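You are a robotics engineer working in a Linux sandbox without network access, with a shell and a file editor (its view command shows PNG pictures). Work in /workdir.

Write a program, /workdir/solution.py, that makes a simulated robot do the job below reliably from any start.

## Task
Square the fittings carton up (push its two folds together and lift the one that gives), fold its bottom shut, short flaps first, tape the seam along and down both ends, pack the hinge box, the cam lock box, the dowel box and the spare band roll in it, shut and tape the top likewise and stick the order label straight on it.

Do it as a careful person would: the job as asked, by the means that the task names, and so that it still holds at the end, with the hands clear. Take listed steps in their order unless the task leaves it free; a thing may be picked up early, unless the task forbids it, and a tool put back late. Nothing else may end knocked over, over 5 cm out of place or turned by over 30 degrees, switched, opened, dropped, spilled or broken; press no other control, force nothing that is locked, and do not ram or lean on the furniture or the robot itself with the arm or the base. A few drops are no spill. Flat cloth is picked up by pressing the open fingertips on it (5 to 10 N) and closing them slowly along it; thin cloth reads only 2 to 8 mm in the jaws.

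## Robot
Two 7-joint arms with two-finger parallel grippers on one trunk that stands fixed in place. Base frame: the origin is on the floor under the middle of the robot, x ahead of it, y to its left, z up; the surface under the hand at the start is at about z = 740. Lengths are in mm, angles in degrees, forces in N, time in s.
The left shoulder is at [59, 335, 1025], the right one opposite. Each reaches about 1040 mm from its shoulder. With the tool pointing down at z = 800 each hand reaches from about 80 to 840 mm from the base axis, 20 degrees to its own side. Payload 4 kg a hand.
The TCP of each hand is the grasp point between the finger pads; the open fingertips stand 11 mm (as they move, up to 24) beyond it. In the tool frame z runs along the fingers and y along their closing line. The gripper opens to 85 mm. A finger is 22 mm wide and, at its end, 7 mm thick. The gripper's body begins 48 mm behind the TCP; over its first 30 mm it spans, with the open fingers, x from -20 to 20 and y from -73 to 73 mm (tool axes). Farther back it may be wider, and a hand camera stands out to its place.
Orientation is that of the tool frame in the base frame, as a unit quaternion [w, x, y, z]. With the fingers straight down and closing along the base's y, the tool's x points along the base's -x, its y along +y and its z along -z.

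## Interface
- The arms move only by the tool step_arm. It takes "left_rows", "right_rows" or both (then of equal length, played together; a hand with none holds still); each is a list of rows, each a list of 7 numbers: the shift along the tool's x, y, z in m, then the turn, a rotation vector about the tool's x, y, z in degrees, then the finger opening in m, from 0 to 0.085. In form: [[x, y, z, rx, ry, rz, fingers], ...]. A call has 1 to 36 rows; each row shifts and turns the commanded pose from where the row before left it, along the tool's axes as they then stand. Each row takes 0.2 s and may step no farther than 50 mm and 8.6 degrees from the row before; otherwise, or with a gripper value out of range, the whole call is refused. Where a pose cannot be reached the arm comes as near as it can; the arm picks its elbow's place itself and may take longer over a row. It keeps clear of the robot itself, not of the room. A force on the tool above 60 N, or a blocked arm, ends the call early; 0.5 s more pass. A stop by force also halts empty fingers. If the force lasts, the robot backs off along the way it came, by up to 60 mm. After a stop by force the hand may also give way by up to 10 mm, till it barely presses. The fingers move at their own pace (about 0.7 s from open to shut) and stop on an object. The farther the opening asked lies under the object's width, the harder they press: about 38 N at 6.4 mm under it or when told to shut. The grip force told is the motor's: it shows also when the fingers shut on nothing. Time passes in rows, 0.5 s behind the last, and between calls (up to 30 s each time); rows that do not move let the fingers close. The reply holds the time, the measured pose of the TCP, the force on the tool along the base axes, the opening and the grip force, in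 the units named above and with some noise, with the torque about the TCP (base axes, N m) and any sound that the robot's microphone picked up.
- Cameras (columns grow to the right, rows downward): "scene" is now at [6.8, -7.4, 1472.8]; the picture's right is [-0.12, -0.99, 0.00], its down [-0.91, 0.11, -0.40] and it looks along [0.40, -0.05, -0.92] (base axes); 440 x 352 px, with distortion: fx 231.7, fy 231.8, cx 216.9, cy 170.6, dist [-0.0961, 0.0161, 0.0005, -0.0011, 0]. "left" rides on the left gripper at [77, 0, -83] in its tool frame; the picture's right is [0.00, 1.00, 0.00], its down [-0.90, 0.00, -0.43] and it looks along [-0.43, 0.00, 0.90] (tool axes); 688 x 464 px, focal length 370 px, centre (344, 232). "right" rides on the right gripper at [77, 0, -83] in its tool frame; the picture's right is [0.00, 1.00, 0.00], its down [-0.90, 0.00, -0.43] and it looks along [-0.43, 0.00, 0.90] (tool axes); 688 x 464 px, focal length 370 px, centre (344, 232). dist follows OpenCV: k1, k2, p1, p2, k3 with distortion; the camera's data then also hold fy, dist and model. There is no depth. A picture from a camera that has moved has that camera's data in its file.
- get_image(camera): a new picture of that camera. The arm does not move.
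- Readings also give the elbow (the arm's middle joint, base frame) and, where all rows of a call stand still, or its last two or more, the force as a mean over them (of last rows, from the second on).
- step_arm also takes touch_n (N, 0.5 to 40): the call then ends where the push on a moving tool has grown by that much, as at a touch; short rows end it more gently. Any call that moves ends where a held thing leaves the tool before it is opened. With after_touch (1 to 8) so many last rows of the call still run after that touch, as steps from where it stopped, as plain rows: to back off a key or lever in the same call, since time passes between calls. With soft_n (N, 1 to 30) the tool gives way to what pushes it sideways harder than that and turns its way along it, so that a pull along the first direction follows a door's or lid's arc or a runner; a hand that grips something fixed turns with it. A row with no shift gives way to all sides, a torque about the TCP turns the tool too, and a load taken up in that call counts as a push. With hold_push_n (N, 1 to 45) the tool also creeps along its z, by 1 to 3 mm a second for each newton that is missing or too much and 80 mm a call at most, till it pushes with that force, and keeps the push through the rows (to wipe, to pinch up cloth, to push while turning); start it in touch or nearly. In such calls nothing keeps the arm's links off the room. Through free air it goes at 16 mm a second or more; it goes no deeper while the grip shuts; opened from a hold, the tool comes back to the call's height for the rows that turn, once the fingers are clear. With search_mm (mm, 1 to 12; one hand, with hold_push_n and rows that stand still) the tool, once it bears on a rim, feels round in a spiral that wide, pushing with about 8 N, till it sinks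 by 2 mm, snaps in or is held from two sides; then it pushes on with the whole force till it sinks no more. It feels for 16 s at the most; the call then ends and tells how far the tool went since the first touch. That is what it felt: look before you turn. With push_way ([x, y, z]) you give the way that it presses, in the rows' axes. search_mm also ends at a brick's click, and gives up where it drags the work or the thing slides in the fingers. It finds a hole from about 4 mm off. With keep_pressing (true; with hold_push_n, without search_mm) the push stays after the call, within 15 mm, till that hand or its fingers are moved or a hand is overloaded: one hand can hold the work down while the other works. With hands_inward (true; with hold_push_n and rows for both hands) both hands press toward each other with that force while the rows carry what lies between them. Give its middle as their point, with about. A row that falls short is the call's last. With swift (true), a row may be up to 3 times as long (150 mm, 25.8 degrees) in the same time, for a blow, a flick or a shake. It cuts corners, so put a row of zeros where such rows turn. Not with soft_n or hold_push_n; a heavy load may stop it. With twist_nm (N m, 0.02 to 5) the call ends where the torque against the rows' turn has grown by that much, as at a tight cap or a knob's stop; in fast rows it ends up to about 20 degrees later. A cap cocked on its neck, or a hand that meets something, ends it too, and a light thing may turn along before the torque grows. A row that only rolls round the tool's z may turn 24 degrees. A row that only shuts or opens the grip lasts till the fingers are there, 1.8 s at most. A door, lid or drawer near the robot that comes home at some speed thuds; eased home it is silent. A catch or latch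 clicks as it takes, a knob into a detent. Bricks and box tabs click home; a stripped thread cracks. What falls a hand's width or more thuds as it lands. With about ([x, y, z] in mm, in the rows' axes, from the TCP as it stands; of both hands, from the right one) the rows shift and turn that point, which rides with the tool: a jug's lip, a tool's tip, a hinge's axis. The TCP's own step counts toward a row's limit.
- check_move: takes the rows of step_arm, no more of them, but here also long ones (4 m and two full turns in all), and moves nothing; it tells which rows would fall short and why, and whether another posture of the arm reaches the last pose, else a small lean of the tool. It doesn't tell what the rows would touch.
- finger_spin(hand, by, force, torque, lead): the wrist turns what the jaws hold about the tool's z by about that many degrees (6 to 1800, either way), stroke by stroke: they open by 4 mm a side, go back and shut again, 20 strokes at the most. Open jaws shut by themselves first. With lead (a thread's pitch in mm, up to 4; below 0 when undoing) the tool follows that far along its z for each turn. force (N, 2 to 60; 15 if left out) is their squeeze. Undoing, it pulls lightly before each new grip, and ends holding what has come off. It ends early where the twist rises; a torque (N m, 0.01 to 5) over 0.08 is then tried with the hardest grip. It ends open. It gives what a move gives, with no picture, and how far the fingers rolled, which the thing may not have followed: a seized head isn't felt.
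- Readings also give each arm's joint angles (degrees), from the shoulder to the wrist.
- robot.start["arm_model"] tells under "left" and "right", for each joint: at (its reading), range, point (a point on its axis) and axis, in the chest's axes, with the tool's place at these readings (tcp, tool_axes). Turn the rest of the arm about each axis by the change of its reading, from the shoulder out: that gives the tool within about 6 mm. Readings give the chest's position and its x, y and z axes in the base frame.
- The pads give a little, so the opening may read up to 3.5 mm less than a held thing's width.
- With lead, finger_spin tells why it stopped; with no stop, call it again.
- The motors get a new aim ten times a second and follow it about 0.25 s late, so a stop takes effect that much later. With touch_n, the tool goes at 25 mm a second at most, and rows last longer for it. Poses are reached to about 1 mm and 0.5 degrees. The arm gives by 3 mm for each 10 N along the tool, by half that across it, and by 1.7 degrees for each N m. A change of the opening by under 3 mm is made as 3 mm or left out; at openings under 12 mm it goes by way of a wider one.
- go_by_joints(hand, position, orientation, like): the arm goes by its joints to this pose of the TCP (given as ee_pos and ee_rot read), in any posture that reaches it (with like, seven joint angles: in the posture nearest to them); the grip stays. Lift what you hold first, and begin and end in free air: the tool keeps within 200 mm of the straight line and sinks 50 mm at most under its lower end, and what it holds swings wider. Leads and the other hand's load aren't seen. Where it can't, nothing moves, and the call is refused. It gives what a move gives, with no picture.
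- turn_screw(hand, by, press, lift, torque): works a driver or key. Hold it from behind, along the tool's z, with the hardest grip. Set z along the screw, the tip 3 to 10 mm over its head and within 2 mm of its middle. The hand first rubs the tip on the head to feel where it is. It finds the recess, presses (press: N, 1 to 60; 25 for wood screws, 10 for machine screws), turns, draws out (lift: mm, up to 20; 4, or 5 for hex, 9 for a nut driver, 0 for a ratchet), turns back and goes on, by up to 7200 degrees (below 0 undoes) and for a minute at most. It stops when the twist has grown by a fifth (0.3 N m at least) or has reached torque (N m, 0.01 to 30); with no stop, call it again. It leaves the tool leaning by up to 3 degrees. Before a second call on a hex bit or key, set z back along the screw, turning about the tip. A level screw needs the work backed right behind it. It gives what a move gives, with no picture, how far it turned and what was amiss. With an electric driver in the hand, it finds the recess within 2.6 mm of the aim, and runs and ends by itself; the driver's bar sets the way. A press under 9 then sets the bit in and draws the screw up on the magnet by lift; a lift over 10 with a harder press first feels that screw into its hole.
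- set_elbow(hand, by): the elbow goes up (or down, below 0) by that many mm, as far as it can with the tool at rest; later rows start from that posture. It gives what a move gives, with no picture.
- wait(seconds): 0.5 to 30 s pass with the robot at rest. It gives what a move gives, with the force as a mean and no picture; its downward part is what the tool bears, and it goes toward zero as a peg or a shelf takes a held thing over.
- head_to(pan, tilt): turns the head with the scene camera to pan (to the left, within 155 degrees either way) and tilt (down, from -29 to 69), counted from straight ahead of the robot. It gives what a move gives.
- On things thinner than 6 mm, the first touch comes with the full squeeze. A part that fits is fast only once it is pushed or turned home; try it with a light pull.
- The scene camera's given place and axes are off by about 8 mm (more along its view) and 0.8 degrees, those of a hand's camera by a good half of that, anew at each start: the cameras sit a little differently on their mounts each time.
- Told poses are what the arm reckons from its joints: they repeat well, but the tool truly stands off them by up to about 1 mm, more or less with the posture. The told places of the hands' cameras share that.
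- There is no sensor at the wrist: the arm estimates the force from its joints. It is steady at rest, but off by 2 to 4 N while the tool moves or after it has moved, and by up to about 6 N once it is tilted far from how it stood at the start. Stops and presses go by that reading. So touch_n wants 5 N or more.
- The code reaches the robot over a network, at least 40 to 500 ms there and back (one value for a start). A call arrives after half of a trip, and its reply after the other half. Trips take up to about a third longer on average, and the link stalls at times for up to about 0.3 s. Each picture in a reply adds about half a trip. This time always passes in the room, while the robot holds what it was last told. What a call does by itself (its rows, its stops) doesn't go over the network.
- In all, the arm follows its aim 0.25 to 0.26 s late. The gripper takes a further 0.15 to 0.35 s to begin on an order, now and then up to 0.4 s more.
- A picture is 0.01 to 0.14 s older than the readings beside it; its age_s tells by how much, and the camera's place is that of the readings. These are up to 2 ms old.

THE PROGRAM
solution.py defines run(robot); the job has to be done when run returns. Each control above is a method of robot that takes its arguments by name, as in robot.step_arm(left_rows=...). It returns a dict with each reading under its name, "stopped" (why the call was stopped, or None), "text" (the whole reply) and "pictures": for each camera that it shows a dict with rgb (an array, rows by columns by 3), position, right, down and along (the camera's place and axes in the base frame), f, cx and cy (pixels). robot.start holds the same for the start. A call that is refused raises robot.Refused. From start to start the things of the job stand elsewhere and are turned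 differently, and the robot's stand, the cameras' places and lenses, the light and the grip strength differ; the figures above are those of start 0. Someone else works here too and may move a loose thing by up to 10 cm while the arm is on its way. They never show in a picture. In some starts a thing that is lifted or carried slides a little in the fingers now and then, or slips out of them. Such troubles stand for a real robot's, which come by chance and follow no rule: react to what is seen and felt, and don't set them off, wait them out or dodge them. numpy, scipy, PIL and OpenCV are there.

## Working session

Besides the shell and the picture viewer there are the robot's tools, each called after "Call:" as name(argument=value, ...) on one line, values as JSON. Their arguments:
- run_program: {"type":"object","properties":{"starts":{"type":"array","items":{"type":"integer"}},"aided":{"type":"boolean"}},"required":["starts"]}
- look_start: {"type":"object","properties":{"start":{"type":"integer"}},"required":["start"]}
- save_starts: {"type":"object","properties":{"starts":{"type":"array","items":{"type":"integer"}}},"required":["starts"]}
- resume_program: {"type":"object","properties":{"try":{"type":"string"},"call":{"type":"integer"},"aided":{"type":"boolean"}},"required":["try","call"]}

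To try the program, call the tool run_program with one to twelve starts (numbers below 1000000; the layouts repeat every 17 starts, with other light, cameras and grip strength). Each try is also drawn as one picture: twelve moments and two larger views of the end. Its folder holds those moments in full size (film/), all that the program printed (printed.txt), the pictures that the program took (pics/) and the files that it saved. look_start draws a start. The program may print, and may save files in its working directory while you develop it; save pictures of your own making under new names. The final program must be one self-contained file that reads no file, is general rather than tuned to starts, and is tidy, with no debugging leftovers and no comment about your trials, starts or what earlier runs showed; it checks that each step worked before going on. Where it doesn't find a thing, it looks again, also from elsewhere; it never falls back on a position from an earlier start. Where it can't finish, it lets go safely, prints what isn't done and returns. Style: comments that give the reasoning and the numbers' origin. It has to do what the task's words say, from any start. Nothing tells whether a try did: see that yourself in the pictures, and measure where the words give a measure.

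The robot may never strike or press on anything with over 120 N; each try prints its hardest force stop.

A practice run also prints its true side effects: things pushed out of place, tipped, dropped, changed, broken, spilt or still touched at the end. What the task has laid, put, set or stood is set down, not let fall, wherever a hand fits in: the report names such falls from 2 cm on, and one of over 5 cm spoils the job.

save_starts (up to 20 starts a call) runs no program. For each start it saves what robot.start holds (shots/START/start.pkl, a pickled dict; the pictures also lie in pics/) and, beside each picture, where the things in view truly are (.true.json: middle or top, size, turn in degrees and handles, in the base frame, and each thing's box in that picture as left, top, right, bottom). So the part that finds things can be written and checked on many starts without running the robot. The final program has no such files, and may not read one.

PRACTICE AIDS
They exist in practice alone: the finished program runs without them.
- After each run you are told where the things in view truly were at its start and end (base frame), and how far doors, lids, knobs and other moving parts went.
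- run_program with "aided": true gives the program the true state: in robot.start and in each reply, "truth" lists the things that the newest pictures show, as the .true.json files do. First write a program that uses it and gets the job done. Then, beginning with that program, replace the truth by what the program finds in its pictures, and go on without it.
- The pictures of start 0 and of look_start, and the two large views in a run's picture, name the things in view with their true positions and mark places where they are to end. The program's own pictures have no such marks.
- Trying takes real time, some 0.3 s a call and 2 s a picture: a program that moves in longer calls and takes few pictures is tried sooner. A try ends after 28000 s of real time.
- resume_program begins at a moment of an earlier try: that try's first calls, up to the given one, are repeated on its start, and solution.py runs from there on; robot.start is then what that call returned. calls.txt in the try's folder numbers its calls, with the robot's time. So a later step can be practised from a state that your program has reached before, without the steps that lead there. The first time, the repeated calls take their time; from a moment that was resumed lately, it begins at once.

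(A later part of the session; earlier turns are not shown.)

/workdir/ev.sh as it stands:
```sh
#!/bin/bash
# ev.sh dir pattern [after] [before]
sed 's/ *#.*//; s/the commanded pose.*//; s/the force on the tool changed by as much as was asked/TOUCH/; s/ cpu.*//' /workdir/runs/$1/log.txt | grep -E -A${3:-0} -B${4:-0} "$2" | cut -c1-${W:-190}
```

Call:
run_program(starts=[0,1,3,6,2,12,15,16], aided=true)

```text
start 0: the program ran to its end; ended at 2039 s after 787 calls; force stops 0; side effects: none; picture: runs/050_start0/film.png
truly, at the start (base frame, mm): fittings carton middle [473.0, 12.0, 742.0], turned -90.0 degrees; hinge box middle [522.0, 175.0, 757.0], turned -174.0 degrees; fittings carton inside top [431.0, 11.0, 818.0], turned -90.0 degrees; cam lock box middle [489.0, 298.0, 755.0], turned -155.0 degrees; dowel box middle [366.0, 214.0, 756.0], turned -96.0 degrees; spare band roll middle [653.0, 152.0, 751.0], turned -107.0 degrees; order label middle [491.0, -499.0, 815.0], turned -77.0 degrees; fittings carton back bottom flap middle [388.0, -139.0, 751.0], turned to 0.0 degrees (shut 90.0, open 0.0); fittings carton back wall middle [474.0, -138.0, 751.0], turned to 178.0 degrees (shut 90.0, open 0.0); red tape gun middle [502.0, -309.0, 769.0], turned 0.0 degrees; fittings carton back top flap middle [561.0, -137.0, 751.0], turned to 0.0 degrees (shut 90.0, open 0.0); fittings carton front bottom flap middle [387.0, 11.0, 742.0], turned to 0.0 degrees (shut 90.0, open 0.0); fittings carton left bottom flap middle [391.0, 46.0, 748.0], turned to 0.0 degrees (shut 90.0, open 0.0); fittings carton left wall middle [473.0, 47.0, 748.0], turned to 2.0 degrees (shut 90.0, open 0.0); fittings carton front top flap middle [560.0, 12.0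, 742.0], turned to 0.0 degrees (shut 90.0, open 0.0); fittings carton left top flap middle [556.0, 47.0, 748.0], turned to 0.0 degrees (shut 90.0, open 0.0)
truly, at the end (base frame, mm): fittings carton middle [509.0, 277.0, 790.0], turned -5.0 degrees; order label middle [491.0, -499.0, 815.0], turned -77.0 degrees; fittings carton front top flap middle [506.0, 238.0, 838.0], turned to 90.3 degrees (shut 90.0, open 0.0); fittings carton left top flap middle [429.0, 206.0, 834.0], turned to 90.0 degrees (shut 90.0, open 0.0); fittings carton back top flap middle [499.0, 161.0, 838.0], turned to 90.3 degrees (shut 90.0, open 0.0); order label dispenser middle [541.0, -488.0, 777.0], turned -77.0 degrees; fittings carton left wall middle [391.0, 209.0, 790.0], turned to 90.1 degrees (shut 90.0, open 0.0); red tape gun middle [499.0, -310.0, 769.0], turned 0.0 degrees; fittings carton back wall middle [496.0, 123.0, 790.0], turned to 89.9 degrees (shut 90.0, open 0.0)
truly, parts that move: fittings carton back bottom flap turns from 90 (shut) to 0 (open) degrees: 0 at the start, 0 to 90.4 on the way, 90 at the end; fittings carton back wall turns from 90 (shut) to 0 (open) degrees: 178 at the start, 45 to 178 on the way, 89.9 at the end; fittings carton back top flap turns from 90 (shut) to 0 (open) degrees: 0 at the start, -0.9 to 90.6 on the way, 90.3 at the end; fittings carton front bottom flap turns from 90 (shut) to 0 (open) degrees: 0 at the start, 0 to 90.6 on the way, 90 at the end; fittings carton left bottom flap turns from 90 (shut) to 0 (open) degrees: 0 at the start, 0 to 123 on the way, 89.7 at the end; fittings carton left wall turns from 90 (shut) to 0 (open) degrees: 2 at the start, 2 to 135 on the way, 90.1 at the end; fittings carton front top flap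 turns from 90 (shut) to 0 (open) degrees: 0 at the start, -0.9 to 90.3 on the way, 90.3 at the end; fittings carton left top flap turns from 90 (shut) to 0 (open) degrees: 0 at the start, 0 to 125.7 on the way, 90 at the end
Trying to square the carton up: the spare band roll is not in the fingers.
Trying to tape the bottom: the carton is not as expected.
Trying to tape the bottom: the carton is not as expected.
Trying to tape the top: the right hand did not get where it was sent.
Trying to tape the top: the right hand did not get where it was sent.
Trying to tape the top: the carton is not as expected.
Trying to tape the top: the carton is not as expected.
Trying to tape the top: the carton is not as expected.
Trying to tape the top: the carton is not as expected.
Not done: tape the top; stick the label on; the tape does not cover the whole seam.

start 1: the program ran to its end; ended at 5174 s after 2117 calls; force stops 0; side effects: none; picture: runs/050_start1/film.png
truly, at the start (base frame, mm): fittings carton middle [520.0, 139.0, 742.0], turned -33.0 degrees; hinge box middle [747.0, 512.0, 757.0], turned 147.0 degrees; fittings carton inside top [497.0, 104.0, 818.0], turned -33.0 degrees; cam lock box middle [571.0, 311.0, 755.0], turned 144.0 degrees; dowel box middle [563.0, 412.0, 756.0], turned -104.0 degrees; spare band roll middle [613.0, 569.0, 751.0], turned 129.0 degrees; order label middle [489.0, -318.0, 815.0], turned -114.0 degrees; fittings carton left top flap middle [535.0, 227.0, 748.0], turned to 0.0 degrees (shut 90.0, open 0.0); fittings carton left bottom flap middle [446.0, 89.0, 748.0], turned to 0.0 degrees (shut 90.0, open 0.0); fittings carton front bottom flap middle [473.0, 66.0, 742.0], turned to 0.0 degrees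 (shut 90.0, open 0.0); fittings carton front top flap middle [567.0, 211.0, 742.0], turned to 0.0 degrees (shut 90.0, open 0.0); red tape gun middle [557.0, -135.0, 769.0], turned 7.0 degrees; fittings carton back bottom flap middle [599.0, -15.0, 751.0], turned to 0.0 degrees (shut 90.0, open 0.0); fittings carton left wall middle [490.0, 158.0, 748.0], turned to 2.0 degrees (shut 90.0, open 0.0); fittings carton back wall middle [646.0, 58.0, 751.0], turned to 178.0 degrees (shut 90.0, open 0.0)
truly, at the end (base frame, mm): fittings carton middle [641.0, 247.0, 790.0], turned -9.0 degrees; order label middle [636.0, 215.0, 840.0], turned -98.0 degrees; red tape gun middle [510.0, -178.0, 769.0], turned 10.0 degrees; order label dispenser middle [534.0, -339.0, 777.0], turned -115.0 degrees; fittings carton back wall middle [616.0, 96.0, 790.0], turned to 89.7 degrees (shut 90.0, open 0.0); fittings carton back top flap middle [622.0, 134.0, 838.0], turned to 90.2 degrees (shut 90.0, open 0.0); fittings carton left top flap middle [556.0, 183.0, 834.0], turned to 90.0 degrees (shut 90.0, open 0.0); fittings carton left wall middle [518.0, 189.0, 790.0], turned to 90.3 degrees (shut 90.0, open 0.0); fittings carton back bottom flap middle [622.0, 134.0, 742.0], turned to 90.0 degrees (shut 90.0, open 0.0)
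truly, parts that move: fittings carton left top flap turns from 90 (shut) to 0 (open) degrees: 0 at the start, 0 to 126.7 on the way, 90 at the end; fittings carton left bottom flap turns from 90 (shut) to 0 (open) degrees: 0 at the start, 0 to 132.6 on the way, 89.7 at the end; fittings carton front bottom flap turns from 90 (shut) to 0 (open) degrees: 0 at the start, 0 to 90.5 on the way, 90 at the end; fittings carton front top flap turns from 90 (shut) to 0 (open) degrees: 0 at the start, -1.1 to 90.4 on the way, 90.3 at the end; fittings carton back bottom flap turns from 90 (shut) to 0 (open) degrees: 0 at the start, -0.1 to 90.4 on the way, 90 at the end; fittings carton left wall turns from 90 (shut) to 0 (open) degrees: 2 at the start, 2 to 135 on the way, 90.3 at the end; fittings carton back wall turns from 90 (shut) to 0 (open) degrees: 178 at the start, 45 to 178 on the way, 89.7 at the end; fittings carton back top flap turns from 90 (shut) to 0 (open) degrees: 0 at the start, -0.4 to 90.7 on the way, 90.2 at the end
Trying to tape the bottom: the carton is not as expected.
Trying to turn it over: stopped in row 13 (right hand): the arm was blocked (upper arm on something outside); the commanded pose is now the measured one.
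Trying to tape the top: the carton is not as expected.
Trying to stick the label on: the right hand did not get where it was sent.
Trying to stick the label on: the order label is not as expected.
Trying to stick the label on: the order label is not as expected.
Trying to stick the label on: the order label is not as expected.
Trying to stick the label on: the left hand did not get where it was sent.
Trying to stick the label on: the left hand did not get where it was sent.
Clearing the hands: the left hand did not get where it was sent.
Not done: stick the label on; the tape does not cover the whole seam; the tape does not cover the whole seam.

start 3: the program ran to its end; ended at 2289 s after 931 calls; force stops 0; side effects: none; picture: runs/050_start3/film.png
truly, at the start (base frame, mm): fittings carton middle [543.0, 94.0, 742.0], turned -115.0 degrees; hinge box middle [621.0, 279.0, 757.0], turned -155.0 degrees; fittings carton inside top [505.0, 112.0, 818.0], turned -115.0 degrees; cam lock box middle [577.0, 385.0, 755.0], turned 93.0 degrees; dowel box middle [428.0, 321.0, 756.0], turned -18.0 degrees; spare band roll middle [471.0, 446.0, 751.0], turned -24.0 degrees; order label middle [438.0, -446.0, 815.0], turned -92.0 degrees; fittings carton back wall middle [480.0, -42.0, 751.0], turned to 178.0 degrees (shut 90.0, open 0.0); fittings carton back bottom flap middle [402.0, -6.0, 751.0], turned to 0.0 degrees (shut 90.0, open 0.0); fittings carton back top flap middle [559.0, -78.0, 751.0], turned to 0.0 degrees (shut 90.0, open 0.0); fittings carton front bottom flap middle [464.0, 130.0, 742.0], turned to 0.0 degrees (shut 90.0, open 0.0); fittings carton left wall middle [558.0, 126.0, 748.0], turned to 2.0 degrees (shut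 90.0, open 0.0); fittings carton front top flap middle [621.0, 58.0, 742.0], turned to 0.0 degrees (shut 90.0, open 0.0); fittings carton left bottom flap middle [483.0, 161.0, 748.0], turned to 0.0 degrees (shut 90.0, open 0.0); fittings carton left top flap middle [632.0, 92.0, 748.0], turned to 0.0 degrees (shut 90.0, open 0.0); red tape gun middle [568.0, -270.0, 769.0], turned 15.0 degrees
truly, at the end (base frame, mm): fittings carton middle [560.0, 233.0, 790.0], turned -15.0 degrees; order label middle [438.0, -446.0, 815.0], turned -92.0 degrees; red tape gun middle [429.0, 232.0, 867.0], turned -39.0 degrees; fittings carton front top flap middle [550.0, 196.0, 838.0], turned to 90.3 degrees (shut 90.0, open 0.0); fittings carton left top flap middle [470.0, 177.0, 834.0], turned to 90.0 degrees (shut 90.0, open 0.0); order label dispenser middle [489.0, -448.0, 777.0], turned -92.0 degrees; fittings carton back top flap middle [532.0, 120.0, 838.0], turned to 90.2 degrees (shut 90.0, open 0.0); fittings carton left wall middle [433.0, 186.0, 790.0], turned to 89.2 degrees (shut 90.0, open 0.0); fittings carton back wall middle [523.0, 83.0, 790.0], turned to 90.8 degrees (shut 90.0, open 0.0)
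truly, parts that move: fittings carton back wall turns from 90 (shut) to 0 (open) degrees: 178 at the start, 45 to 178 on the way, 90.8 at the end; fittings carton back bottom flap turns from 90 (shut) to 0 (open) degrees: 0 at the start, 0 to 90.3 on the way, 90 at the end; fittings carton back top flap turns from 90 (shut) to 0 (open) degrees: 0 at the start, -0.2 to 90.6 on the way, 90.2 at the end; fittings carton front bottom flap turns from 90 (shut) to 0 (open) degrees: 0 at the start, 0 to 90.5 on the way, 90 at the end; fittings carton left wall turns from 90 (shut) to 0 (open) degrees: 2 at the start, 2 to 135 on the way, 89.2 at the end; fittings carton front top flap turns from 90 (shut) to 0 (open) degrees: 0 at the start, -0.8 to 90.3 on the way, 90.3 at the end; fittings carton left bottom flap turns from 90 (shut) to 0 (open) degrees: 0 at the start, 0 to 131.2 on the way, 89.7 at the end; fittings carton left top flap turns from 90 (shut) to 0 (open) degrees: 0 at the start, 0 to 126.5 on the way, 90 at the end
Trying to square the carton up: the hinge box slipped out of the fingers.
Trying to tape the bottom: the carton is not as expected.
Trying to tape the bottom: the right hand did not get where it was sent.
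Trying to tape the bottom: the right hand did not get where it was sent.
Trying to tape the top: the carton is not as expected.
Trying to tape the top: the carton is not as expected.
Trying to tape the top: the carton is not as expected.
Trying to tape the top: the carton is not as expected.
Trying to tape the top: the carton is not as expected.
Trying to tape the top: the tape gun slipped out of the fingers.
Not done: tape the top; stick the label on; the tape does not cover the whole seam.

start 6: the program ran to its end; ended at 1759 s after 731 calls; force stops 0; side effects: none; picture: runs/050_start6/film.png
truly, at the start (base frame, mm): fittings carton middle [622.0, 161.0, 742.0], turned -85.0 degrees; hinge box middle [733.0, 573.0, 757.0], turned -28.0 degrees; fittings carton inside top [581.0, 158.0, 818.0], turned -85.0 degrees; cam lock box middle [801.0, 186.0, 755.0], turned 51.0 degrees; dowel box middle [619.0, 356.0, 756.0], turned -68.0 degrees; spare band roll middle [515.0, 408.0, 751.0], turned 169.0 degrees; order label middle [542.0, -347.0, 815.0], turned -100.0 degrees; fittings carton left bottom flap middle [537.0, 189.0, 748.0], turned to 0.0 degrees (shut 90.0, open 0.0); fittings carton back bottom flap middle [549.0, 5.0, 751.0], turned to 0.0 degrees (shut 90.0, open 0.0); fittings carton front bottom flap middle [536.0, 154.0, 742.0], turned to 0.0 degrees (shut 90.0, open 0.0); fittings carton left wall middle [620.0, 196.0, 748.0], turned to 2.0 degrees (shut 90.0, open 0.0); fittings carton back wall middle [635.0, 12.0, 751.0], turned to 178.0 degrees (shut 90.0, open 0.0); fittings carton left top flap middle [702.0, 203.0, 748.0], turned to 0.0 degrees (shut 90.0, open 0.0); red tape gun middle [610.0, -174.0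, 769.0], turned 5.0 degrees
truly, at the end (base frame, mm): fittings carton middle [615.0, 210.0, 790.0], turned -25.0 degrees; cam lock box middle [652.0, 163.0, 762.0], turned 155.0 degrees; spare band roll middle [616.0, 96.0, 758.0], turned 5.0 degrees; order label middle [542.0, -347.0, 815.0], turned -100.0 degrees; fittings carton front top flap middle [602.0, 182.0, 861.0], turned to 53.0 degrees (shut 90.0, open 0.0); order label dispenser middle [591.0, -356.0, 777.0], turned -100.0 degrees; fittings carton left top flap middle [517.0, 172.0, 835.0], turned to 88.0 degrees (shut 90.0, open 0.0); fittings carton left wall middle [482.0, 187.0, 790.0], turned to 88.8 degrees (shut 90.0, open 0.0); fittings carton back top flap middle [565.0, 97.0, 861.0], turned to 52.9 degrees (shut 90.0, open 0.0); fittings carton right top flap middle [650.0, 108.0, 835.0], turned to 88.0 degrees (shut 90.0, open 0.0); fittings carton front bottom flap middle [599.0, 175.0, 742.0], turned to 90.0 degrees (shut 90.0, open 0.0); fittings carton back wall middle [552.0, 70.0, 790.0], turned to 91.2 degrees (shut 90.0, open 0.0); fittings carton right wall middle [685.0, 92.0, 790.0], turned to 88.8 degrees (shut 90.0, open 0.0)
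truly, parts that move: fittings carton left bottom flap turns from 90 (shut) to 0 (open) degrees: 0 at the start, 0 to 129.6 on the way, 89.7 at the end; fittings carton back bottom flap turns from 90 (shut) to 0 (open) degrees: 0 at the start, 0 to 90.3 on the way, 90 at the end; fittings carton front bottom flap turns from 90 (shut) to 0 (open) degrees: 0 at the start, 0 to 90.5 on the way, 90 at the end; fittings carton left wall turns from 90 (shut) to 0 (open) degrees: 2 at the start, 2 to 135 on the way, 88.8 at the end; fittings carton back wall turns from 90 (shut) to 0 (open) degrees: 178 at the start, 45 to 178 on the way, 91.2 at the end; fittings carton left top flap turns from 90 (shut) to 0 (open) degrees: 0 at the start, 0 to 125.5 on the way, 88 at the end; fittings carton front top flap turns from 90 (shut) to 0 (open) degrees: 0 at the start, -1 to 90.3 on the way, 53 at the end; fittings carton back top flap turns from 90 (shut) to 0 (open) degrees: 0 at the start, -0.2 to 90.6 on the way, 52.9 at the end
Trying to tape the bottom: the right hand did not get where it was sent.
Trying to tape the bottom: the right hand did not get where it was sent.
Trying to turn it over: the tape gun slipped out of the fingers.
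Trying to turn it over: the tape gun is not as expected.
Trying to pack it and fold the short top flaps: the spare band roll slipped out of the fingers.
Trying to tape the top: the tape gun is not as expected.
Trying to tape the top: the tape gun is not as expected.
Trying to tape the top: the tape gun is not as expected.
Trying to tape the top: the tape gun is not as expected.
Trying to tape the top: the tape gun is not as expected.
Trying to tape the top: the tape gun is not as expected.
Not done: tape the top; stick the label on; the tape does not cover the whole seam.

start 2: the program ran to its end; ended at 2338 s after 969 calls; force stops 0; side effects: none; picture: runs/050_start2/film.png
truly, at the start (base frame, mm): fittings carton middle [661.0, 174.0, 742.0], turned -95.0 degrees; hinge box middle [649.0, 375.0, 757.0], turned -96.0 degrees; fittings carton inside top [619.0, 178.0, 818.0], turned -95.0 degrees; cam lock box middle [791.0, 460.0, 755.0], turned 112.0 degrees; dowel box middle [611.0, 512.0, 756.0], turned -57.0 degrees; spare band roll middle [550.0, 367.0, 751.0], turned 25.0 degrees; order label middle [584.0, -328.0, 815.0], turned -91.0 degrees; fittings carton back bottom flap middle [563.0, 32.0, 751.0], turned to 0.0 degrees (shut 90.0, open 0.0); fittings carton right bottom flap middle [564.0, -3.0, 744.0], turned to -0.0 degrees (shut 90.0, open 0.0); fittings carton back wall middle [649.0, 25.0, 751.0], turned to 178.0 degrees (shut 90.0, open 0.0); fittings carton left bottom flap middle [582.0, 216.0, 748.0], turned to 0.0 degrees (shut 90.0, open 0.0); fittings carton front bottom flap middle [575.0, 182.0, 742.0], turned to 0.0 degrees (shut 90.0, open 0.0); red tape gun middle [650.0, -158.0, 769.0], turned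 -7.0 degrees; fittings carton left wall middle [664.0, 209.0, 748.0], turned to 2.0 degrees (shut 90.0, open 0.0)
truly, at the end (base frame, mm): fittings carton middle [646.0, 234.0, 790.0], turned -14.0 degrees; order label middle [641.0, 201.0, 840.0], turned -104.0 degrees; fittings carton left top flap middle [556.0, 177.0, 834.0], turned to 90.0 degrees (shut 90.0, open 0.0); order label dispenser middle [634.0, -329.0, 777.0], turned -91.0 degrees; fittings carton front top flap middle [637.0, 197.0, 838.0], turned to 90.3 degrees (shut 90.0, open 0.0); fittings carton left wall middle [519.0, 186.0, 790.0], turned to 89.8 degrees (shut 90.0, open 0.0); fittings carton back top flap middle [619.0, 121.0, 838.0], turned to 90.3 degrees (shut 90.0, open 0.0); red tape gun middle [653.0, -157.0, 769.0], turned -7.0 degrees; fittings carton back wall middle [609.0, 84.0, 790.0], turned to 90.2 degrees (shut 90.0, open 0.0)
truly, parts that move: fittings carton back bottom flap turns from 90 (shut) to 0 (open) degrees: 0 at the start, 0 to 90.3 on the way, 90 at the end; fittings carton right bottom flap turns from 90 (shut) to 0 (open) degrees: -0 at the start, -0 to 128.7 on the way, 89.7 at the end; fittings carton back wall turns from 90 (shut) to 0 (open) degrees: 178 at the start, 45 to 178 on the way, 90.2 at the end; fittings carton left bottom flap turns from 90 (shut) to 0 (open) degrees: 0 at the start, 0 to 122.5 on the way, 89.7 at the end; fittings carton front bottom flap turns from 90 (shut) to 0 (open) degrees: 0 at the start, 0 to 90.6 on the way, 90 at the end; fittings carton left wall turns from 90 (shut) to 0 (open) degrees: 2 at the start, 2 to 135 on the way, 89.8 at the end; fittings carton left top flap turns from 90 (shut) to 0 (open)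 degrees: 0 at the start, 0 to 126.4 on the way, 90 at the end; fittings carton back top flap turns from 90 (shut) to 0 (open) degrees: 0 at the start, -0.7 to 90.6 on the way, 90.3 at the end
Trying to tape the bottom: the right hand did not get where it was sent.
Trying to tape the bottom: the right hand did not get where it was sent.
Trying to turn it over: the right hand did not get where it was sent.
Trying to turn it over: the right hand did not get where it was sent.
Trying to turn it over: the right hand did not get where it was sent.
Trying to turn it over: the right hand did not get where it was sent.
Trying to tape the top: the carton is not as expected.
Not done: the tape does not cover the whole seam; the tape does not cover the whole seam.

start 12: the program ran to its end; ended at 2085 s after 894 calls; force stops 0; side effects: none; picture: runs/050_start12/film.png
truly, at the start (base frame, mm): fittings carton middle [515.0, 65.0, 742.0], turned -90.0 degrees; hinge box middle [687.0, 256.0, 757.0], turned 19.0 degrees; fittings carton inside top [473.0, 65.0, 818.0], turned -90.0 degrees; cam lock box middle [399.0, 284.0, 755.0], turned -126.0 degrees; dowel box middle [501.0, 453.0, 756.0], turned -93.0 degrees; spare band roll middle [591.0, 345.0, 751.0], turned -175.0 degrees; order label middle [552.0, -450.0, 815.0], turned -90.0 degrees; fittings carton back bottom flap middle [429.0, -85.0, 751.0], turned to 0.0 degrees (shut 90.0, open 0.0); fittings carton front bottom flap middle [429.0, 65.0, 742.0], turned to 0.0 degrees (shut 90.0, open 0.0); fittings carton back wall middle [515.0, -85.0, 751.0], turned to 178.0 degrees (shut 90.0, open 0.0); fittings carton left bottom flap middle [433.0, 100.0, 748.0], turned to 0.0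 degrees (shut 90.0, open 0.0); fittings carton left wall middle [515.0, 100.0, 748.0], turned to 2.0 degrees (shut 90.0, open 0.0); fittings carton back top flap middle [601.0, -85.0, 751.0], turned to 0.0 degrees (shut 90.0, open 0.0); fittings carton left top flap middle [597.0, 100.0, 748.0], turned to 0.0 degrees (shut 90.0, open 0.0); fittings carton front top flap middle [601.0, 65.0, 742.0], turned to 0.0 degrees (shut 90.0, open 0.0); red tape gun middle [538.0, -295.0, 769.0], turned 0.0 degrees
truly, at the end (base frame, mm): fittings carton middle [556.0, 233.0, 790.0], turned -14.0 degrees; order label middle [550.0, 198.0, 840.0], turned -103.0 degrees; fittings carton front top flap middle [547.0, 196.0, 838.0], turned to 90.3 degrees (shut 90.0, open 0.0); fittings carton left top flap middle [468.0, 177.0, 834.0], turned to 90.0 degrees (shut 90.0, open 0.0); fittings carton back top flap middle [533.0, 120.0, 838.0], turned to 90.2 degrees (shut 90.0, open 0.0); order label dispenser middle [602.0, -450.0, 777.0], turned -90.0 degrees; red tape gun middle [535.0, -294.0, 769.0], turned 0.0 degrees; fittings carton left wall middle [431.0, 185.0, 790.0], turned to 88.4 degrees (shut 90.0, open 0.0); fittings carton right wall middle [648.0, 132.0, 790.0], turned to 88.4 degrees (shut 90.0, open 0.0); fittings carton back wall middle [524.0, 83.0, 790.0], turned to 91.6 degrees (shut 90.0, open 0.0)
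truly, parts that move: fittings carton back bottom flap turns from 90 (shut) to 0 (open) degrees: 0 at the start, 0 to 90.3 on the way, 90 at the end; fittings carton front bottom flap turns from 90 (shut) to 0 (open) degrees: 0 at the start, 0 to 90.5 on the way, 90 at the end; fittings carton back wall turns from 90 (shut) to 0 (open) degrees: 178 at the start, 45 to 178 on the way, 91.6 at the end; fittings carton left bottom flap turns from 90 (shut) to 0 (open) degrees: 0 at the start, 0 to 135.5 on the way, 89.7 at the end; fittings carton left wall turns from 90 (shut) to 0 (open) degrees: 2 at the start, 2 to 135 on the way, 88.4 at the end; fittings carton back top flap turns from 90 (shut) to 0 (open) degrees: 0 at the start, -0.4 to 90.5 on the way, 90.2 at the end; fittings carton left top flap turns from 90 (shut) to 0 (open) degrees: 0 at the start, 0 to 126.4 on the way, 90 at the end; fittings carton front top flap turns from 90 (shut) to 0 (open) degrees: 0 at the start, 0 to 90.3 on the way, 90.3 at the end
Trying to tape the bottom: the carton is not as expected.
Trying to tape the bottom: the carton is not as expected.
Trying to tape the bottom: the carton is not as expected.
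Trying to tape the top: the carton is not as expected.
Not done: the tape does not cover the whole seam; the tape does not cover the whole seam.

start 15: the program ran to its end; ended at 1001 s after 381 calls; force stops 0; side effects: none; picture: runs/050_start15/film.png
truly, at the start (base frame, mm): fittings carton middle [528.0, 55.0, 742.0], turned -87.0 degrees; hinge box middle [788.0, 189.0, 757.0], turned 3.0 degrees; fittings carton inside top [485.0, 53.0, 818.0], turned -87.0 degrees; cam lock box middle [637.0, 233.0, 755.0], turned -61.0 degrees; dowel box middle [769.0, 91.0, 756.0], turned -174.0 degrees; spare band roll middle [527.0, 336.0, 751.0], turned 178.0 degrees; order label middle [555.0, -514.0, 815.0], turned -71.0 degrees; fittings carton back wall middle [535.0, -95.0, 751.0], turned to 178.0 degrees (shut 90.0, open 0.0); fittings carton back bottom flap middle [449.0, -99.0, 751.0], turned to 0.0 degrees (shut 90.0, open 0.0); fittings carton back top flap middle [621.0, -90.0, 751.0], turned to 0.0 degrees (shut 90.0, open 0.0); fittings carton front bottom flap middle [441.0, 51.0, 742.0], turned to 0.0 degrees (shut 90.0, open 0.0); fittings carton front top flap middle [614.0, 60.0, 742.0], turned to 0.0 degrees (shut 90.0, open 0.0); fittings carton left wall middle [526.0, 90.0, 748.0], turned to 2.0 degrees (shut 90.0, open 0.0); fittings carton left bottom flap middle [443.0, 86.0, 748.0], turned to 0.0 degrees (shut 90.0, open 0.0); red tape gun middle [652.0, -331.0, 769.0], turned 1.0 degrees; fittings carton left top flap middle [608.0, 94.0, 748.0], turned to 0.0 degrees (shut 90.0, open 0.0)
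truly, at the end (base frame, mm): fittings carton middle [641.0, 62.0, 864.0], turned -11.0 degrees; hinge box middle [532.0, 413.0, 757.0], turned 0.0 degrees; fittings carton inside top [656.0, 137.0, 906.0], turned -11.0 degrees; cam lock box middle [738.0, 372.0, 755.0], turned 0.0 degrees; dowel box middle [632.0, 392.0, 756.0], turned -180.0 degrees; spare band roll middle [465.0, 266.0, 751.0], turned 172.0 degrees; order label middle [555.0, -514.0, 815.0], turned -71.0 degrees; fittings carton left bottom flap middle [584.0, 152.0, 908.0], turned to 90.0 degrees (shut 90.0, open 0.0); fittings carton left wall middle [546.0, 159.0, 864.0], turned to 89.7 degrees (shut 90.0, open 0.0); fittings carton back bottom flap middle [664.0, 175.0, 912.0], turned to 90.3 degrees (shut 90.0, open 0.0); fittings carton back wall middle [671.0, 213.0, 864.0], turned to 90.3 degrees (shut 90.0, open 0.0); fittings carton front bottom flap middle [648.0, 100.0, 912.0], turned to 90.3 degrees (shut 90.0, open 0.0); order label dispenser middle [603.0, -498.0, 777.0], turned -71.0 degrees; fittings carton left top flap middle [546.0, 159.0, 782.0], turned to -0.0 degrees (shut 90.0, open 0.0); red tape gun middle [649.0, -332.0, 769.0], turned 1.0 degrees; fittings carton front top flap middle [641.0, 62.0, 778.0], turned to -0.5 degrees (shut 90.0, open 0.0)
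truly, parts that move: fittings carton back wall turns from 90 (shut) to 0 (open) degrees: 178 at the start, 45 to 178 on the way, 90.3 at the end; fittings carton back bottom flap turns from 90 (shut) to 0 (open) degrees: 0 at the start, 0 to 90.3 on the way, 90.3 at the end; fittings carton back top flap turns from 90 (shut) to 0 (open) degrees: 0 at the start, -0.2 to 0.7 on the way, 0.7 at the end; fittings carton front bottom flap turns from 90 (shut) to 0 (open) degrees: 0 at the start, 0 to 90.6 on the way, 90.3 at the end; fittings carton front top flap turns from 90 (shut) to 0 (open) degrees: 0 at the start, -1 to 4.6 on the way, -0.5 at the end; fittings carton left wall turns from 90 (shut) to 0 (open) degrees: 2 at the start, 2 to 135 on the way, 89.7 at the end; fittings carton left bottom flap turns from 90 (shut) to 0 (open) degrees: 0 at the start, 0 to 127.5 on the way, 90 at the end; fittings carton left top flap turns from 90 (shut) to 0 (open) degrees: 0 at the start, 0 to 0 on the way, -0 at the end
Trying to square the carton up: the spare band roll is not in the fingers.
Trying to tape the bottom: the right hand did not get where it was sent.
Trying to tape the bottom: the right hand did not get where it was sent.
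Trying to tape the bottom: the carton is not as expected.
Trying to tape the bottom: the carton is not as expected.
Trying to tape the bottom: the right hand did not get where it was sent.
Trying to tape the bottom: the right hand did not get where it was sent.
Not done: tape the bottom; turn it over; stand it upright; pack it and fold the short top flaps; fold the long top flaps; tape the top; stick the label on.

start 16: the program ran to its end; ended at 1414 s after 654 calls; force stops 0; side effects: none; picture: runs/050_start16/film.png
truly, at the start (base frame, mm): fittings carton middle [468.0, 90.0, 742.0], turned -96.0 degrees; hinge box middle [650.0, 325.0, 757.0], turned 80.0 degrees; fittings carton inside top [427.0, 95.0, 818.0], turned -96.0 degrees; cam lock box middle [494.0, 353.0, 755.0], turned -93.0 degrees; dowel box middle [401.0, 311.0, 756.0], turned -26.0 degrees; spare band roll middle [453.0, 476.0, 751.0], turned 177.0 degrees; order label middle [472.0, -420.0, 815.0], turned -97.0 degrees; fittings carton back wall middle [453.0, -59.0, 751.0], turned to 178.0 degrees (shut 90.0, open 0.0); fittings carton back top flap middle [539.0, -68.0, 751.0], turned to 0.0 degrees (shut 90.0, open 0.0); fittings carton back bottom flap middle [367.0, -50.0, 751.0], turned to 0.0 degrees (shut 90.0, open 0.0); fittings carton left bottom flap middle [390.0, 134.0, 748.0], turned to 0.0 degrees (shut 90.0, open 0.0); fittings carton left wall middle [472.0, 125.0, 748.0], turned to 2.0 degrees (shut 90.0, open 0.0); red tape gun middle [539.0, -265.0, 769.0], turned -6.0 degrees; fittings carton left top flap middle [554.0, 117.0, 748.0], turned to 0.0 degrees (shut 90.0, open 0.0); fittings carton front bottom flap middle [383.0,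 99.0, 742.0], turned to 0.0 degrees (shut 90.0, open 0.0); fittings carton front top flap middle [554.0, 82.0, 742.0], turned to 0.0 degrees (shut 90.0, open 0.0)
truly, at the end (base frame, mm): fittings carton middle [523.0, 79.0, 864.0], turned -89.0 degrees; hinge box middle [694.0, 345.0, 757.0], turned 0.0 degrees; fittings carton inside top [600.0, 80.0, 906.0], turned -89.0 degrees; cam lock box middle [494.0, 353.0, 755.0], turned -93.0 degrees; dowel box middle [401.0, 311.0, 756.0], turned -26.0 degrees; spare band roll middle [453.0, 476.0, 751.0], turned 177.0 degrees; order label middle [472.0, -420.0, 815.0], turned -97.0 degrees; fittings carton left top flap middle [599.0, 190.0, 782.0], turned to 1.4 degrees (shut 90.0, open 0.0); fittings carton back bottom flap middle [639.0, 79.0, 912.0], turned to 90.2 degrees (shut 90.0, open 0.0); fittings carton front bottom flap middle [561.0, 79.0, 912.0], turned to 90.2 degrees (shut 90.0, open 0.0); order label dispenser middle [522.0, -427.0, 777.0], turned -97.0 degrees; red tape gun middle [536.0, -265.0, 769.0], turned -6.0 degrees; fittings carton back top flap middle [676.0, 79.0, 778.0], turned to 1.2 degrees (shut 90.0, open 0.0); strap box middle [940.0, 480.0, 780.0], turned -86.0 degrees; fittings carton right bottom flap middle [601.0, 5.0, 908.0], turned to 89.9 degrees (shut 90.0, open 0.0); fittings carton front top flap middle [523.0, 79.0, 778.0], turned to -0.5 degrees (shut 90.0, open 0.0)
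truly, parts that move: fittings carton back wall turns from 90 (shut) to 0 (open) degrees: 178 at the start, 45 to 178 on the way, 90.6 at the end; fittings carton back top flap turns from 90 (shut) to 0 (open) degrees: 0 at the start, -1.7 to 1.5 on the way, 1.2 at the end; fittings carton back bottom flap turns from 90 (shut) to 0 (open) degrees: 0 at the start, 0 to 90.3 on the way, 90.2 at the end; fittings carton left bottom flap turns from 90 (shut) to 0 (open) degrees: 0 at the start, 0 to 125.1 on the way, 89.9 at the end; fittings carton left wall turns from 90 (shut) to 0 (open) degrees: 2 at the start, 2 to 135 on the way, 89.4 at the end; fittings carton left top flap turns from 90 (shut) to 0 (open) degrees: 0 at the start, 0 to 11.4 on the way, 1.4 at the end; fittings carton front bottom flap turns from 90 (shut) to 0 (open) degrees: 0 at the start, 0 to 90.5 on the way, 90.2 at the end; fittings carton front top flap turns from 90 (shut) to 0 (open) degrees: 0 at the start, -0.8 to 3.2 on the way, -0.5 at the end
Trying to tape the bottom: the right hand did not get where it was sent.
Trying to tape the bottom: the right hand did not get where it was sent.
Trying to turn it over: the right hand did not get where it was sent.
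Trying to turn it over: the right hand did not get where it was sent.
Trying to turn it over: the right hand did not get where it was sent.
Trying to turn it over: the right hand did not get where it was sent.
Trying to stand it upright: the carton slipped out of the hands.
Trying to pack it and fold the short top flaps: something is in the way.
Trying to pack it and fold the short top flaps: something is in the way.
Trying to pack it and fold the short top flaps: something is in the way.
Trying to pack it and fold the short top flaps: something is in the way.
Trying to pack it and fold the short top flaps: something is in the way.
Trying to pack it and fold the short top flaps: something is in the way.
Not done: pack it and fold the short top flaps; fold the long top flaps; tape the top; stick the label on; the tape does not cover the whole seam.
```

```bash
cd /workdir; W=200 ./ev.sh 050_start12 "== 4" 75 | head -110
```

```text
== 4 tape the bottom call 157
158 settle:393 J r[421 26 1050] e[-0 -0 -0] F[0 -1 2] g0/18 | 507,82,864 y-15 t90 W 88 88 91 B 88 88 53 52 T . . 1 0
159 hold_shut:1272  l[465 217 1054] e[-0 1 1] F[1 0 1] g56/0 r[470 6 1111] e[-0 1 1] F[1 -1 2] g85/0 | 507,82,864 y-15 t90 W 88 88 91 B 88 88 53 52 T 0 . . 0
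160 hold_shut:1272  l[454 182 1054] e[-0 1 1] F[0 -1 0] g56/0 r[487 -0 1130] e[1 0 -0] F[0 -1 1] g85/0 | 507,82,864 y-15 t90 W 88 88 91 B 88 88 53 52 T 0 . . 0
  see carton True l+r+s sh [70 67 65 15 12] [529 156 864] y-14.1 form 4 [2 81 73 53 51] moved [-1 -4] 1 err [2 0] 0.9
164 hold_shut:1273  l[453 175 993] e[0 -0 1] F[1 -1 -1] g56/0 | 507,82,864 y-15 t90 W 88 88 91 B 88 88 53 52 T 0 . 1 .
165 hold_shut:1274  l[454 174 933] e[1 -2 10] F[-1 1 22] g61/8 | 508,82,864 y-15 t90 W 88 . 91 B 90 90 90 90 T 0 . 1 0
166 take_gun:1283  r[499 -313 1018] e[0 -0 1] F[-2 -1 0] g50/0 | 507,82,864 y-15 t90 W 88 . 91 B 90 90 90 90 T 0 . 1 0
  see tape g True r sh [94] [499 -313 740] y-0.1   moved [0 -0] -0 
168 take_gun:1283  r[498 -313 847] e[-1 -0 0] F[1 1 2] g50/0 | 507,82,864 y-15 t90 W 88 . 91 B 90 90 90 90 T 0 . 1 .
  see tape g True r sh [89] [499 -314 740] y0.1   moved [-0 -1] 0 err [-0 -0] 0.1
170 take_gun:1284  r[498 -314 776] e[-1 -1 -1] F[3 -0 3] g50/0 | 507,82,864 y-15 t90 W 88 . 91 B 90 90 90 90 T 0 . . .
171 take_gun:1285  r[498 -314 777] e[-1 -1 -0] F[3 -1 1] g22/23 | 507,82,864 y-15 t90 W 88 . 91 B 90 90 90 90 T 0 . . .
  fit slide [0 -0 0] -0.0 [2.4 0.  2.2] 45.8 118
  -> gun_slide [0. 0. 0.]
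  true gun: dx 2.0 z at centre -0.2 turn 0.0
174 take_gun:1289  r[497 -314 807] e[-2 -1 -0] F[-0 1 -3] g22/24 | 507,82,864 y-15 t90 W 88 . 91 B 90 90 90 90 T 0 . . .
175 take_gun:1290  r[499 -312 1077] e[0 0 -0] F[1 -0 -3] g22/24 | 507,82,864 y-15 t90 W 88 . 91 B 90 90 90 90 T 0 . 1 .
176 tape_seam:1343  r[714 102 1131] e[0 0 -3] F[0 0 -1] g22/23 | 507,82,864 y-15 t90 W 88 . 91 B 90 90 90 90 T 0 . 1 .
177 settle:393 J r[714 102 1134] e[0 0 0] F[-1 2 -2] g22/24 | 507,82,864 y-15 t90 W 88 . 91 B 90 90 90 90 T 0 . 1 .
  fit slide [-0 0 0] 0.0 [2.9 0.  1.6] 40.3 119
  -> gun_slide [0. 0. 0.]
  true gun: dx 1.6 z at centre 2.0 turn -2.1
180 tape_seam:1346  r[699 105 1064] e[-0 -0 0] F[1 1 -3] g22/24 | 507,82,864 y-15 t90 W 88 . 91 B 90 90 90 90 T 0 . 1 .
181 roll:1323  r[657 114 1065] e[4 -2 -1] F[4 -2 -3] g22/24 | 507,82,864 y-15 t90 W 88 . 91 B 90 90 90 90 T 0 . 1 .  rip
182 tape_end:1336  r[657 115 1090] e[3 -2 -0] F[2 -1 -2] g22/24 | 507,82,864 y-15 t90 W 88 . 91 B 90 90 90 90 T 0 . 1 .  rip, rip
183 roll:1323  r[654 116 1108] e[0 -0 7] F[1 0 9] g22/24 | 507,82,864 y-15 t90 W 88 . 91 B 90 90 90 90 T 0 . 1 .  rip
184 roll:1323  r[598 131 1108] e[0 0 5] F[1 0 10] g22/23 | 507,82,864 y-15 t90 W 88 . 91 B 90 90 90 90 T 0 . 1 .  rip, rip
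185 tape_seam:1353  l[452 175 972] e[0 0 0] F[-1 -1 1] g56/0 | 507,82,864 y-15 t90 W 88 88 91 B 90 90 90 90 T 0 . . . STOP stopped in row 3 (left hand): the held thing left the tool; 
186 tape_seam:1353  l[452 175 973] e[-1 -0 0] F[-0 -1 1] g56/0 r[598 131 1108] e[-0 1 5] F[2 1 5] g22/24 | 507,82,864 y-15 t90 W 88 88 91 B 90 90 90 90 T 0 . . .
187 tape_seam:1354  l[477 272 973] e[0 0 1] F[2 -1 0] g56/0 | 507,82,864 y-15 t90 W 88 88 91 B 90 90 90 90 T 0 . . .
188 tape_seam:1355  l[549 234 969] e[0 -0 0] F[-0 1 -1] g60/0 | 507,82,864 y-15 t90 W 88 88 91 B 90 90 90 90 T 0 . . .
189 tape_seam:1356  l[546 220 944] e[0 0 -0] F[0 -0 1] g60/0 | 507,82,864 y-15 t90 W 88 88 91 B 90 90 90 90 T 0 . . .
190 tape_seam:1357  l[546 219 934] e[1 -1 10] F[-2 1 18] g62/4 | 507,81,864 y-15 t90 W 88 88 91 B 90 90 90 90 T 0 . . .
191 roll:1323  r[463 164 1105] e[-0 -0 5] F[1 1 9] g22/23 | 507,81,864 y-15 t90 W 88 88 91 B 90 90 90 90 T 0 . . .  rip, rip, rip, rip
192 roll:1323  r[436 171 1101] e[-0 -0 3] F[1 0 5] g22/24 | 507,81,864 y-15 t90 W 88 88 91 B 90 90 90 90 T 0 . . .
193 roll:1323  r[311 203 1057] e[-1 0 -0] F[0 1 7] g22/24 | 507,81,864 y-15 t90 W 88 88 91 B 90 90 90 90 T 0 . . .  rip, rip, rip
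194 roll:1323  r[311 203 1057] e[-1 0 -0] F[0 1 7] g22/24 | 507,81,864 y-15 t90 W 88 88 91 B 90 90 90 90 T 0 . . .
195 tape_seam:1360  r[252 218 991] e[-0 0 -2] F[0 -0 4] g23/24 | 507,81,864 y-15 t90 W 88 88 91 B 90 90 90 90 T 0 . . .  rip
196 roll:1323  r[250 218 963] e[1 -0 -1] F[1 -0 6] g24/24 | 507,81,864 y-15 t90 W 88 88 91 B 90 90 90 90 T 0 . . .
197 roll:1323  r[252 218 963] e[0 0 -1] F[-0 1 4] g24/23 | 507,81,864 y-15 t90 W 88 88 91 B 90 90 90 90 T 0 . . .
198 roll:1323  r[256 217 962] e[1 0 -2] F[-0 -0 4] g24/24 | 507,81,864 y-15 t90 W 88 88 91 B 90 90 90 90 T 0 . . .
199 tape_end:1336  r[259 216 926] e[1 -0 -0] F[-1 1 8] g29/23 | 507,81,864 y-15 t90 W 88 88 91 B 90 90 90 90 T 0 . . .  rip
200 roll:1323  r[261 215 963] e[1 -1 -1] F[-1 1 3] g25/24 | 507,81,864 y-15 t90 W 88 88 91 B 90 90 90 90 T 0 . . .
201 roll:1323  r[264 215 963] e[1 0 -1] F[-2 2 4] g25/24 | 507,81,864 y-15 t90 W 88 88 91 B 90 90 90 90 T 0 . . .
202 roll:1323  r[266 214 963] e[1 -0 -1] F[-2 1 4] g25/24 | 507,81,864 y-15 t90 W 88 88 91 B 90 90 90 90 T 0 . . .
203 tape_end:1336  r[270 214 927] e[2 0 1] F[0 2 6] g29/24 | 507,81,864 y-15 t90 W 88 88 91 B 90 90 90 90 T 0 . . .  rip
204 roll:1323  r[271 213 963] e[1 -0 -1] F[2 -0 3] g25/24 | 507,81,864 y-15 t90 W 88 88 91 B 90 90 90 90 T 0 . . .
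205 roll:1323  r[275 213 964] e[2 0 -1] F[-1 2 2] g25/24 | 507,81,864 y-15 t90 W 88 88 91 B 90 90 90 90 T 0 . . .
206 roll:1323  r[277 211 964] e[1 -0 -0] F[-4 1 3] g25/24 | 507,81,864 y-15 t90 W 88 88 91 B 90 90 90 90 T 0 . . .
207 tape_end:1336  r[282 211 927] e[3 -0 1] F[-1 0 7] g29/24 | 507,81,864 y-15 t90 W 88 88 91 B 90 90 90 90 T 0 . . .
208 tape_seam:1363  r[317 202 981] e[2 0 3] F[-1 0 7] g34/24 | 507,81,864 y-15 t90 W 88 88 91 B 90 90 90 90 T 0 . . .  rip, rip
209 tape_seam:1366  r[347 194 1006] e[1 0 6] F[-2 2 12] g39/24 | 507,81,864 y-15 t90 W 88 88 91 B 90 90 90 90 T 0 . . .  rip, rip
210 tape_seam:1366  r[356 192 1012] e[1 -0 7] F[-2 2 12] g41/24 | 507,81,864 y-15 t90 W 88 88 91 B 90 90 90 90 T 0 . . .
211 tape_seam:1366  r[368 189 1018] e[0 0 9] F[-2 1 16] g43/25 | 507,81,864 y-15 t90 W 88 88 91 B 90 90 90 90 T 0 . . .
212 tape_seam:1366  r[380 186 1022] e[0 0 10] F[-3 1 15] g45/24 | 507,81,864 y-15 t90 W 88 88 91 B 90 90 90 90 T 0 . . .  rip
213 tape_seam:1369  r[349 194 1015] e[4 -0 5] F[2 0 10] g45/24 | 507,81,864 y-15 t90 W 88 88 91 B 90 90 90 90 T 0 . . .  rip
214 tape_seam:1370  r[367 189 1122] e[1 -1 -0] F[-2 1 -2] g22/24 | 507,81,864 y-15 t90 W 88 88 91 B 90 90 90 90 T 0 . . .  rip
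215 tape_seam:1371  l[546 220 964] e[0 0 0] F[0 1 -0] g60/0 | 507,82,864 y-15 t90 W 88 88 91 B 90 90 90 90 T 0 . . . STOP stopped in row 4 (left hand): the held thing left the tool; 
216 tape_seam:1371  l[545 220 964] e[-0 0 -0] F[2 0 0] g60/0 r[366 189 1122] e[0 -0 0] F[-2 0 -0] g22/24 | 507,82,864 y-15 t90 W 88 88 91 B 90 90 90 90 T 0 . . .
217 tape_seam:1372  l[557 268 1035] e[-0 -0 1] F[0 -0 -1] g60/0 | 507,82,864 y-15 t90 W 88 88 91 B 90 90 90 90 T 0 . . .
  -> tape_seam False
218 lay_gun:1301  r[498 -313 1077] e[-1 -0 0] F[-2 -1 -2] g22/24 | 507,82,864 y-15 t90 W 88 88 91 B 90 90 90 90 T 0 . . .  snap
219 lay_gun:1302  r[500 -313 887] e[1 0 0] F[-1 -1 3] g22/24 | 507,82,864 y-15 t90 W 88 88 91 B 90 90 90 90 T . . . .
  fit slide [-0 0 0] 0.0 [ -7.5   0.  -29.5] 2.6 152
  -> gun_slide [0. 0. 0.]
  true gun: dx 10.3 z at centre 33.5 turn -32.5
222 lay_gun:1304  r[500 -312 817] e[1 1 -0] F[2 -1 -1] g22/24 | 507,82,864 y-15 t90 W 88 88 91 B 90 90 90 90 T . . . .
223 lay_gun:1305  r[501 -312 779] e[2 0 2] F[0 -0 6] g22/24 | 507,82,864 y-15 t90 W 88 88 91 B 90 90 90 90 T . . . .
224 lay_gun:1307  r[500 -313 779] e[2 0 2] F[-1 -0 1] g50/0 | 507,82,864 y-15 t90 W 88 88 91 B 90 90 90 90 T . . . .
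225 lay_gun:1308  r[498 -313 1017] e[-1 -1 -0] F[-0 -0 3] g50/0 | 507,82,864 y-15 t90 W 88 88 91 B 90 90 90 90 T . . . .
== 4 tape the bottom call 225
226 hold_shut:1272  l[453 176 1053] e[-0 0 -0] F[0 1 0] g56/0 r[487 -6 1130] e[-1 -0 0] F[0 -4 -0] g85/0 | 507,82,864 y-15 t90 W 88 88 91 B 90 90 90 90 T 0 . 1 .
  see carton False l+r+s sh [38 39 17 14 14] [529 156 864] y-14.1 form 4 [2 81 73 53 51] moved [0 0] 0 err [2 0] 0.9
!! Trying to tape the bottom: the carton is not as expected.
230 let_go:1900  l[446 177 1094] e[0 -0 -0] F[1 0 -0] g56/0 | 507,82,864 y-15 t90 W 88 88 91 B 90 90 90 90 T 0 . 1 .
231 let_go:1900  r[486 -13 1164] e[0 -0 -0] F[1 0 1] g85/0 | 507,82,864 y-15 t90 W 88 88 91 B 90 90 90 90 T 0 . 1 .
232 let_go:1901  l[502 334 1079] e[2 -1 -1] F[2 -0 -1] g56/0 | 507,82,864 y-15 t90 W 88 88 91 B 90 90 90 90 T 0 0 . .
233 settle:393 J l[500 336 1080] e[0 1 -0] F[-0 -2 1] g56/0 | 507,82,864 y-15 t90 W 88 88 91 B 90 90 90 90 T 0 0 . .
234 let_go:1904  r[498 -385 1078] e[-2 -0 -2] F[-0 1 2] g85/0 | 507,82,864 y-15 t90 W 88 88 91 B 90 90 90 90 T . . . .
235 settle:393 J r[500 -385 1079] e[0 -0 -1] F[-1 -1 3] g85/0 | 507,82,864 y-15 t90 W 88 88 91 B 90 90 90 90 T . . . .
236 find:911  l[530 303 1083] e[0 -1 -0] F[1 -2 -0] g85/0 r[530 -404 1084] e[-1 -1 1] F[2 -0 3] g85/0 | 507,82,864 y-15 t90 W 88 88 91 B 90 90 90 90 T . . . .
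  see carton True l+r+s sh [79 35 9 35 28 38 12 78 12 78] [527 156 864] y-15.2 form 4 [2 81 76 73 75] moved [-2 0] -1 err [0 0] -0.2
  see tape g True l+r+s sh [29 71 16 9 3] [515 -312 740] y0.0   moved [16 0] 0 
  see hinge  True l+r+s sh [91] [754 273 740] y-0.3   moved [-0 1] -0 err [-2 1] -0.3
  see cam lo True l+r+s sh [73] [693 392 740] y0.0   moved [-1 0] 0 err [-2 1] 0.0
  see dowel  True l+r+s sh [57 57 13 17 14 13 10 17 14 50] [497 453 740] y-93.3   moved [-2 -0] -0 err [-4 0] -0.3
  see spare  True l+r+s sh [80] [590 346 740] y-1.3   moved [0 0] -0 err [-1 1] -6.3
  see order  True l+r+s sh [100] [550 -450 815] y0.0   moved [-0 0] -0 err [-2 -0] 0.0
== 4 tape the bottom call 239
240 hold_shut:1272  l[450 177 1053] e[-0 0 -0] F[0 -0 -1] g56/0 r[484 -3 1129] e[1 1 -1] F[0 -4 1] g85/0 | 507,82,864 y-15 t90 W 88 88 91 B 90 90 90 90 T 0 . 1 .
  see carton False l+r+s sh [37 36 14 16 13] [527 156 864] y-15.2 form 4 [2 81 76 73 75] moved [0 0] 0 err [0 0] -0.2
!! Trying to tape the bottom: the carton is not as expected.
244 let_go:1900  l[443 179 1094] e[-0 0 0] F[0 0 0] g56/0 | 507,82,864 y-15 t90 W 88 88 91 B 90 90 90 90 T 0 . 1 .
245 let_go:1900  r[482 -11 1164] e[-1 0 1] F[0 1 1] g85/0 | 507,82,864 y-15 t90 W 88 88 91 B 90 90 90 90 T 0 . 1 .
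246 let_go:1901  l[500 335 1080] e[0 0 0] F[0 -1 0] g56/0 | 507,82,864 y-15 t90 W 88 88 91 B 90 90 90 90 T 0 0 . .
247 let_go:1904  r[498 -386 1081] e[-2 -1 1] F[-2 -0 4] g85/0 | 507,82,864 y-15 t90 W 88 88 91 B 90 90 90 90 T . . . .
248 find:911  l[530 303 1083] e[-0 -1 -0] F[1 -2 0] g85/0 r[531 -404 1084] e[0 0 0] F[-0 -2 2] g85/0 | 507,82,864 y-15 t90 W 88 88 91 B 90 90 90 90 T . . . .
  see carton True l+r+s sh [79 35 12 36 80 38 12 78 79 79] [527 156 864] y-15.2 form 4 [2 81 76 72 75] moved [0 -0] 0 err [0 0] -0.2
  see tape g True l+r+s sh [72 72 15 8 2] [515 -312 740] y-0.0   moved [-0 -0] -0 
  see hinge  True l+r+s sh [91] [754 273 740] y-0.4   moved [0 -0] -0 err [-2 1] -0.4
  see cam lo True l+r+s sh [73] [693 392 740] y0.3   moved [0 0] 0 err [-2 1] 0.3
  see dowel  True l+r+s sh [63 60 13 14 13 13 53 7 13 53] [498 453 740] y-93.5   moved [0 -0] -0 err [-3 0] -0.5
  see spare  True l+r+s sh [80] [590 346 740] y-1.7   moved [0 -0] -0 err [-1 1] -6.7
  see order  True l+r+s sh [100] [550 -450 815] y0.1   moved [-0 -0] 0 err [-2 -0] 0.1
== 4 tape the bottom call 251
252 hold_shut:1272  l[451 177 1053] e[-0 1 0] F[0 -1 1] g56/0 r[482 -5 1130] e[-2 0 0] F[2 -0 2] g85/0 | 507,82,864 y-15 t90 W 88 88 91 B 90 90 90 90 T 0 . 1 .
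  see carton False l+r+s sh [36 36 15 15 13] [527 156 864] y-15.2 form 4 [2 81 76 72 75] moved [0 0] 0 err [0 0] -0.2
!! Trying to tape the bottom: the carton is not as expected.
256 let_go:1900  l[444 179 1094] e[-0 -0 0] F[-0 -2 0] g56/0 | 507,82,864 y-15 t90 W 88 88 91 B 90 90 90 90 T 0 . 1 .
```

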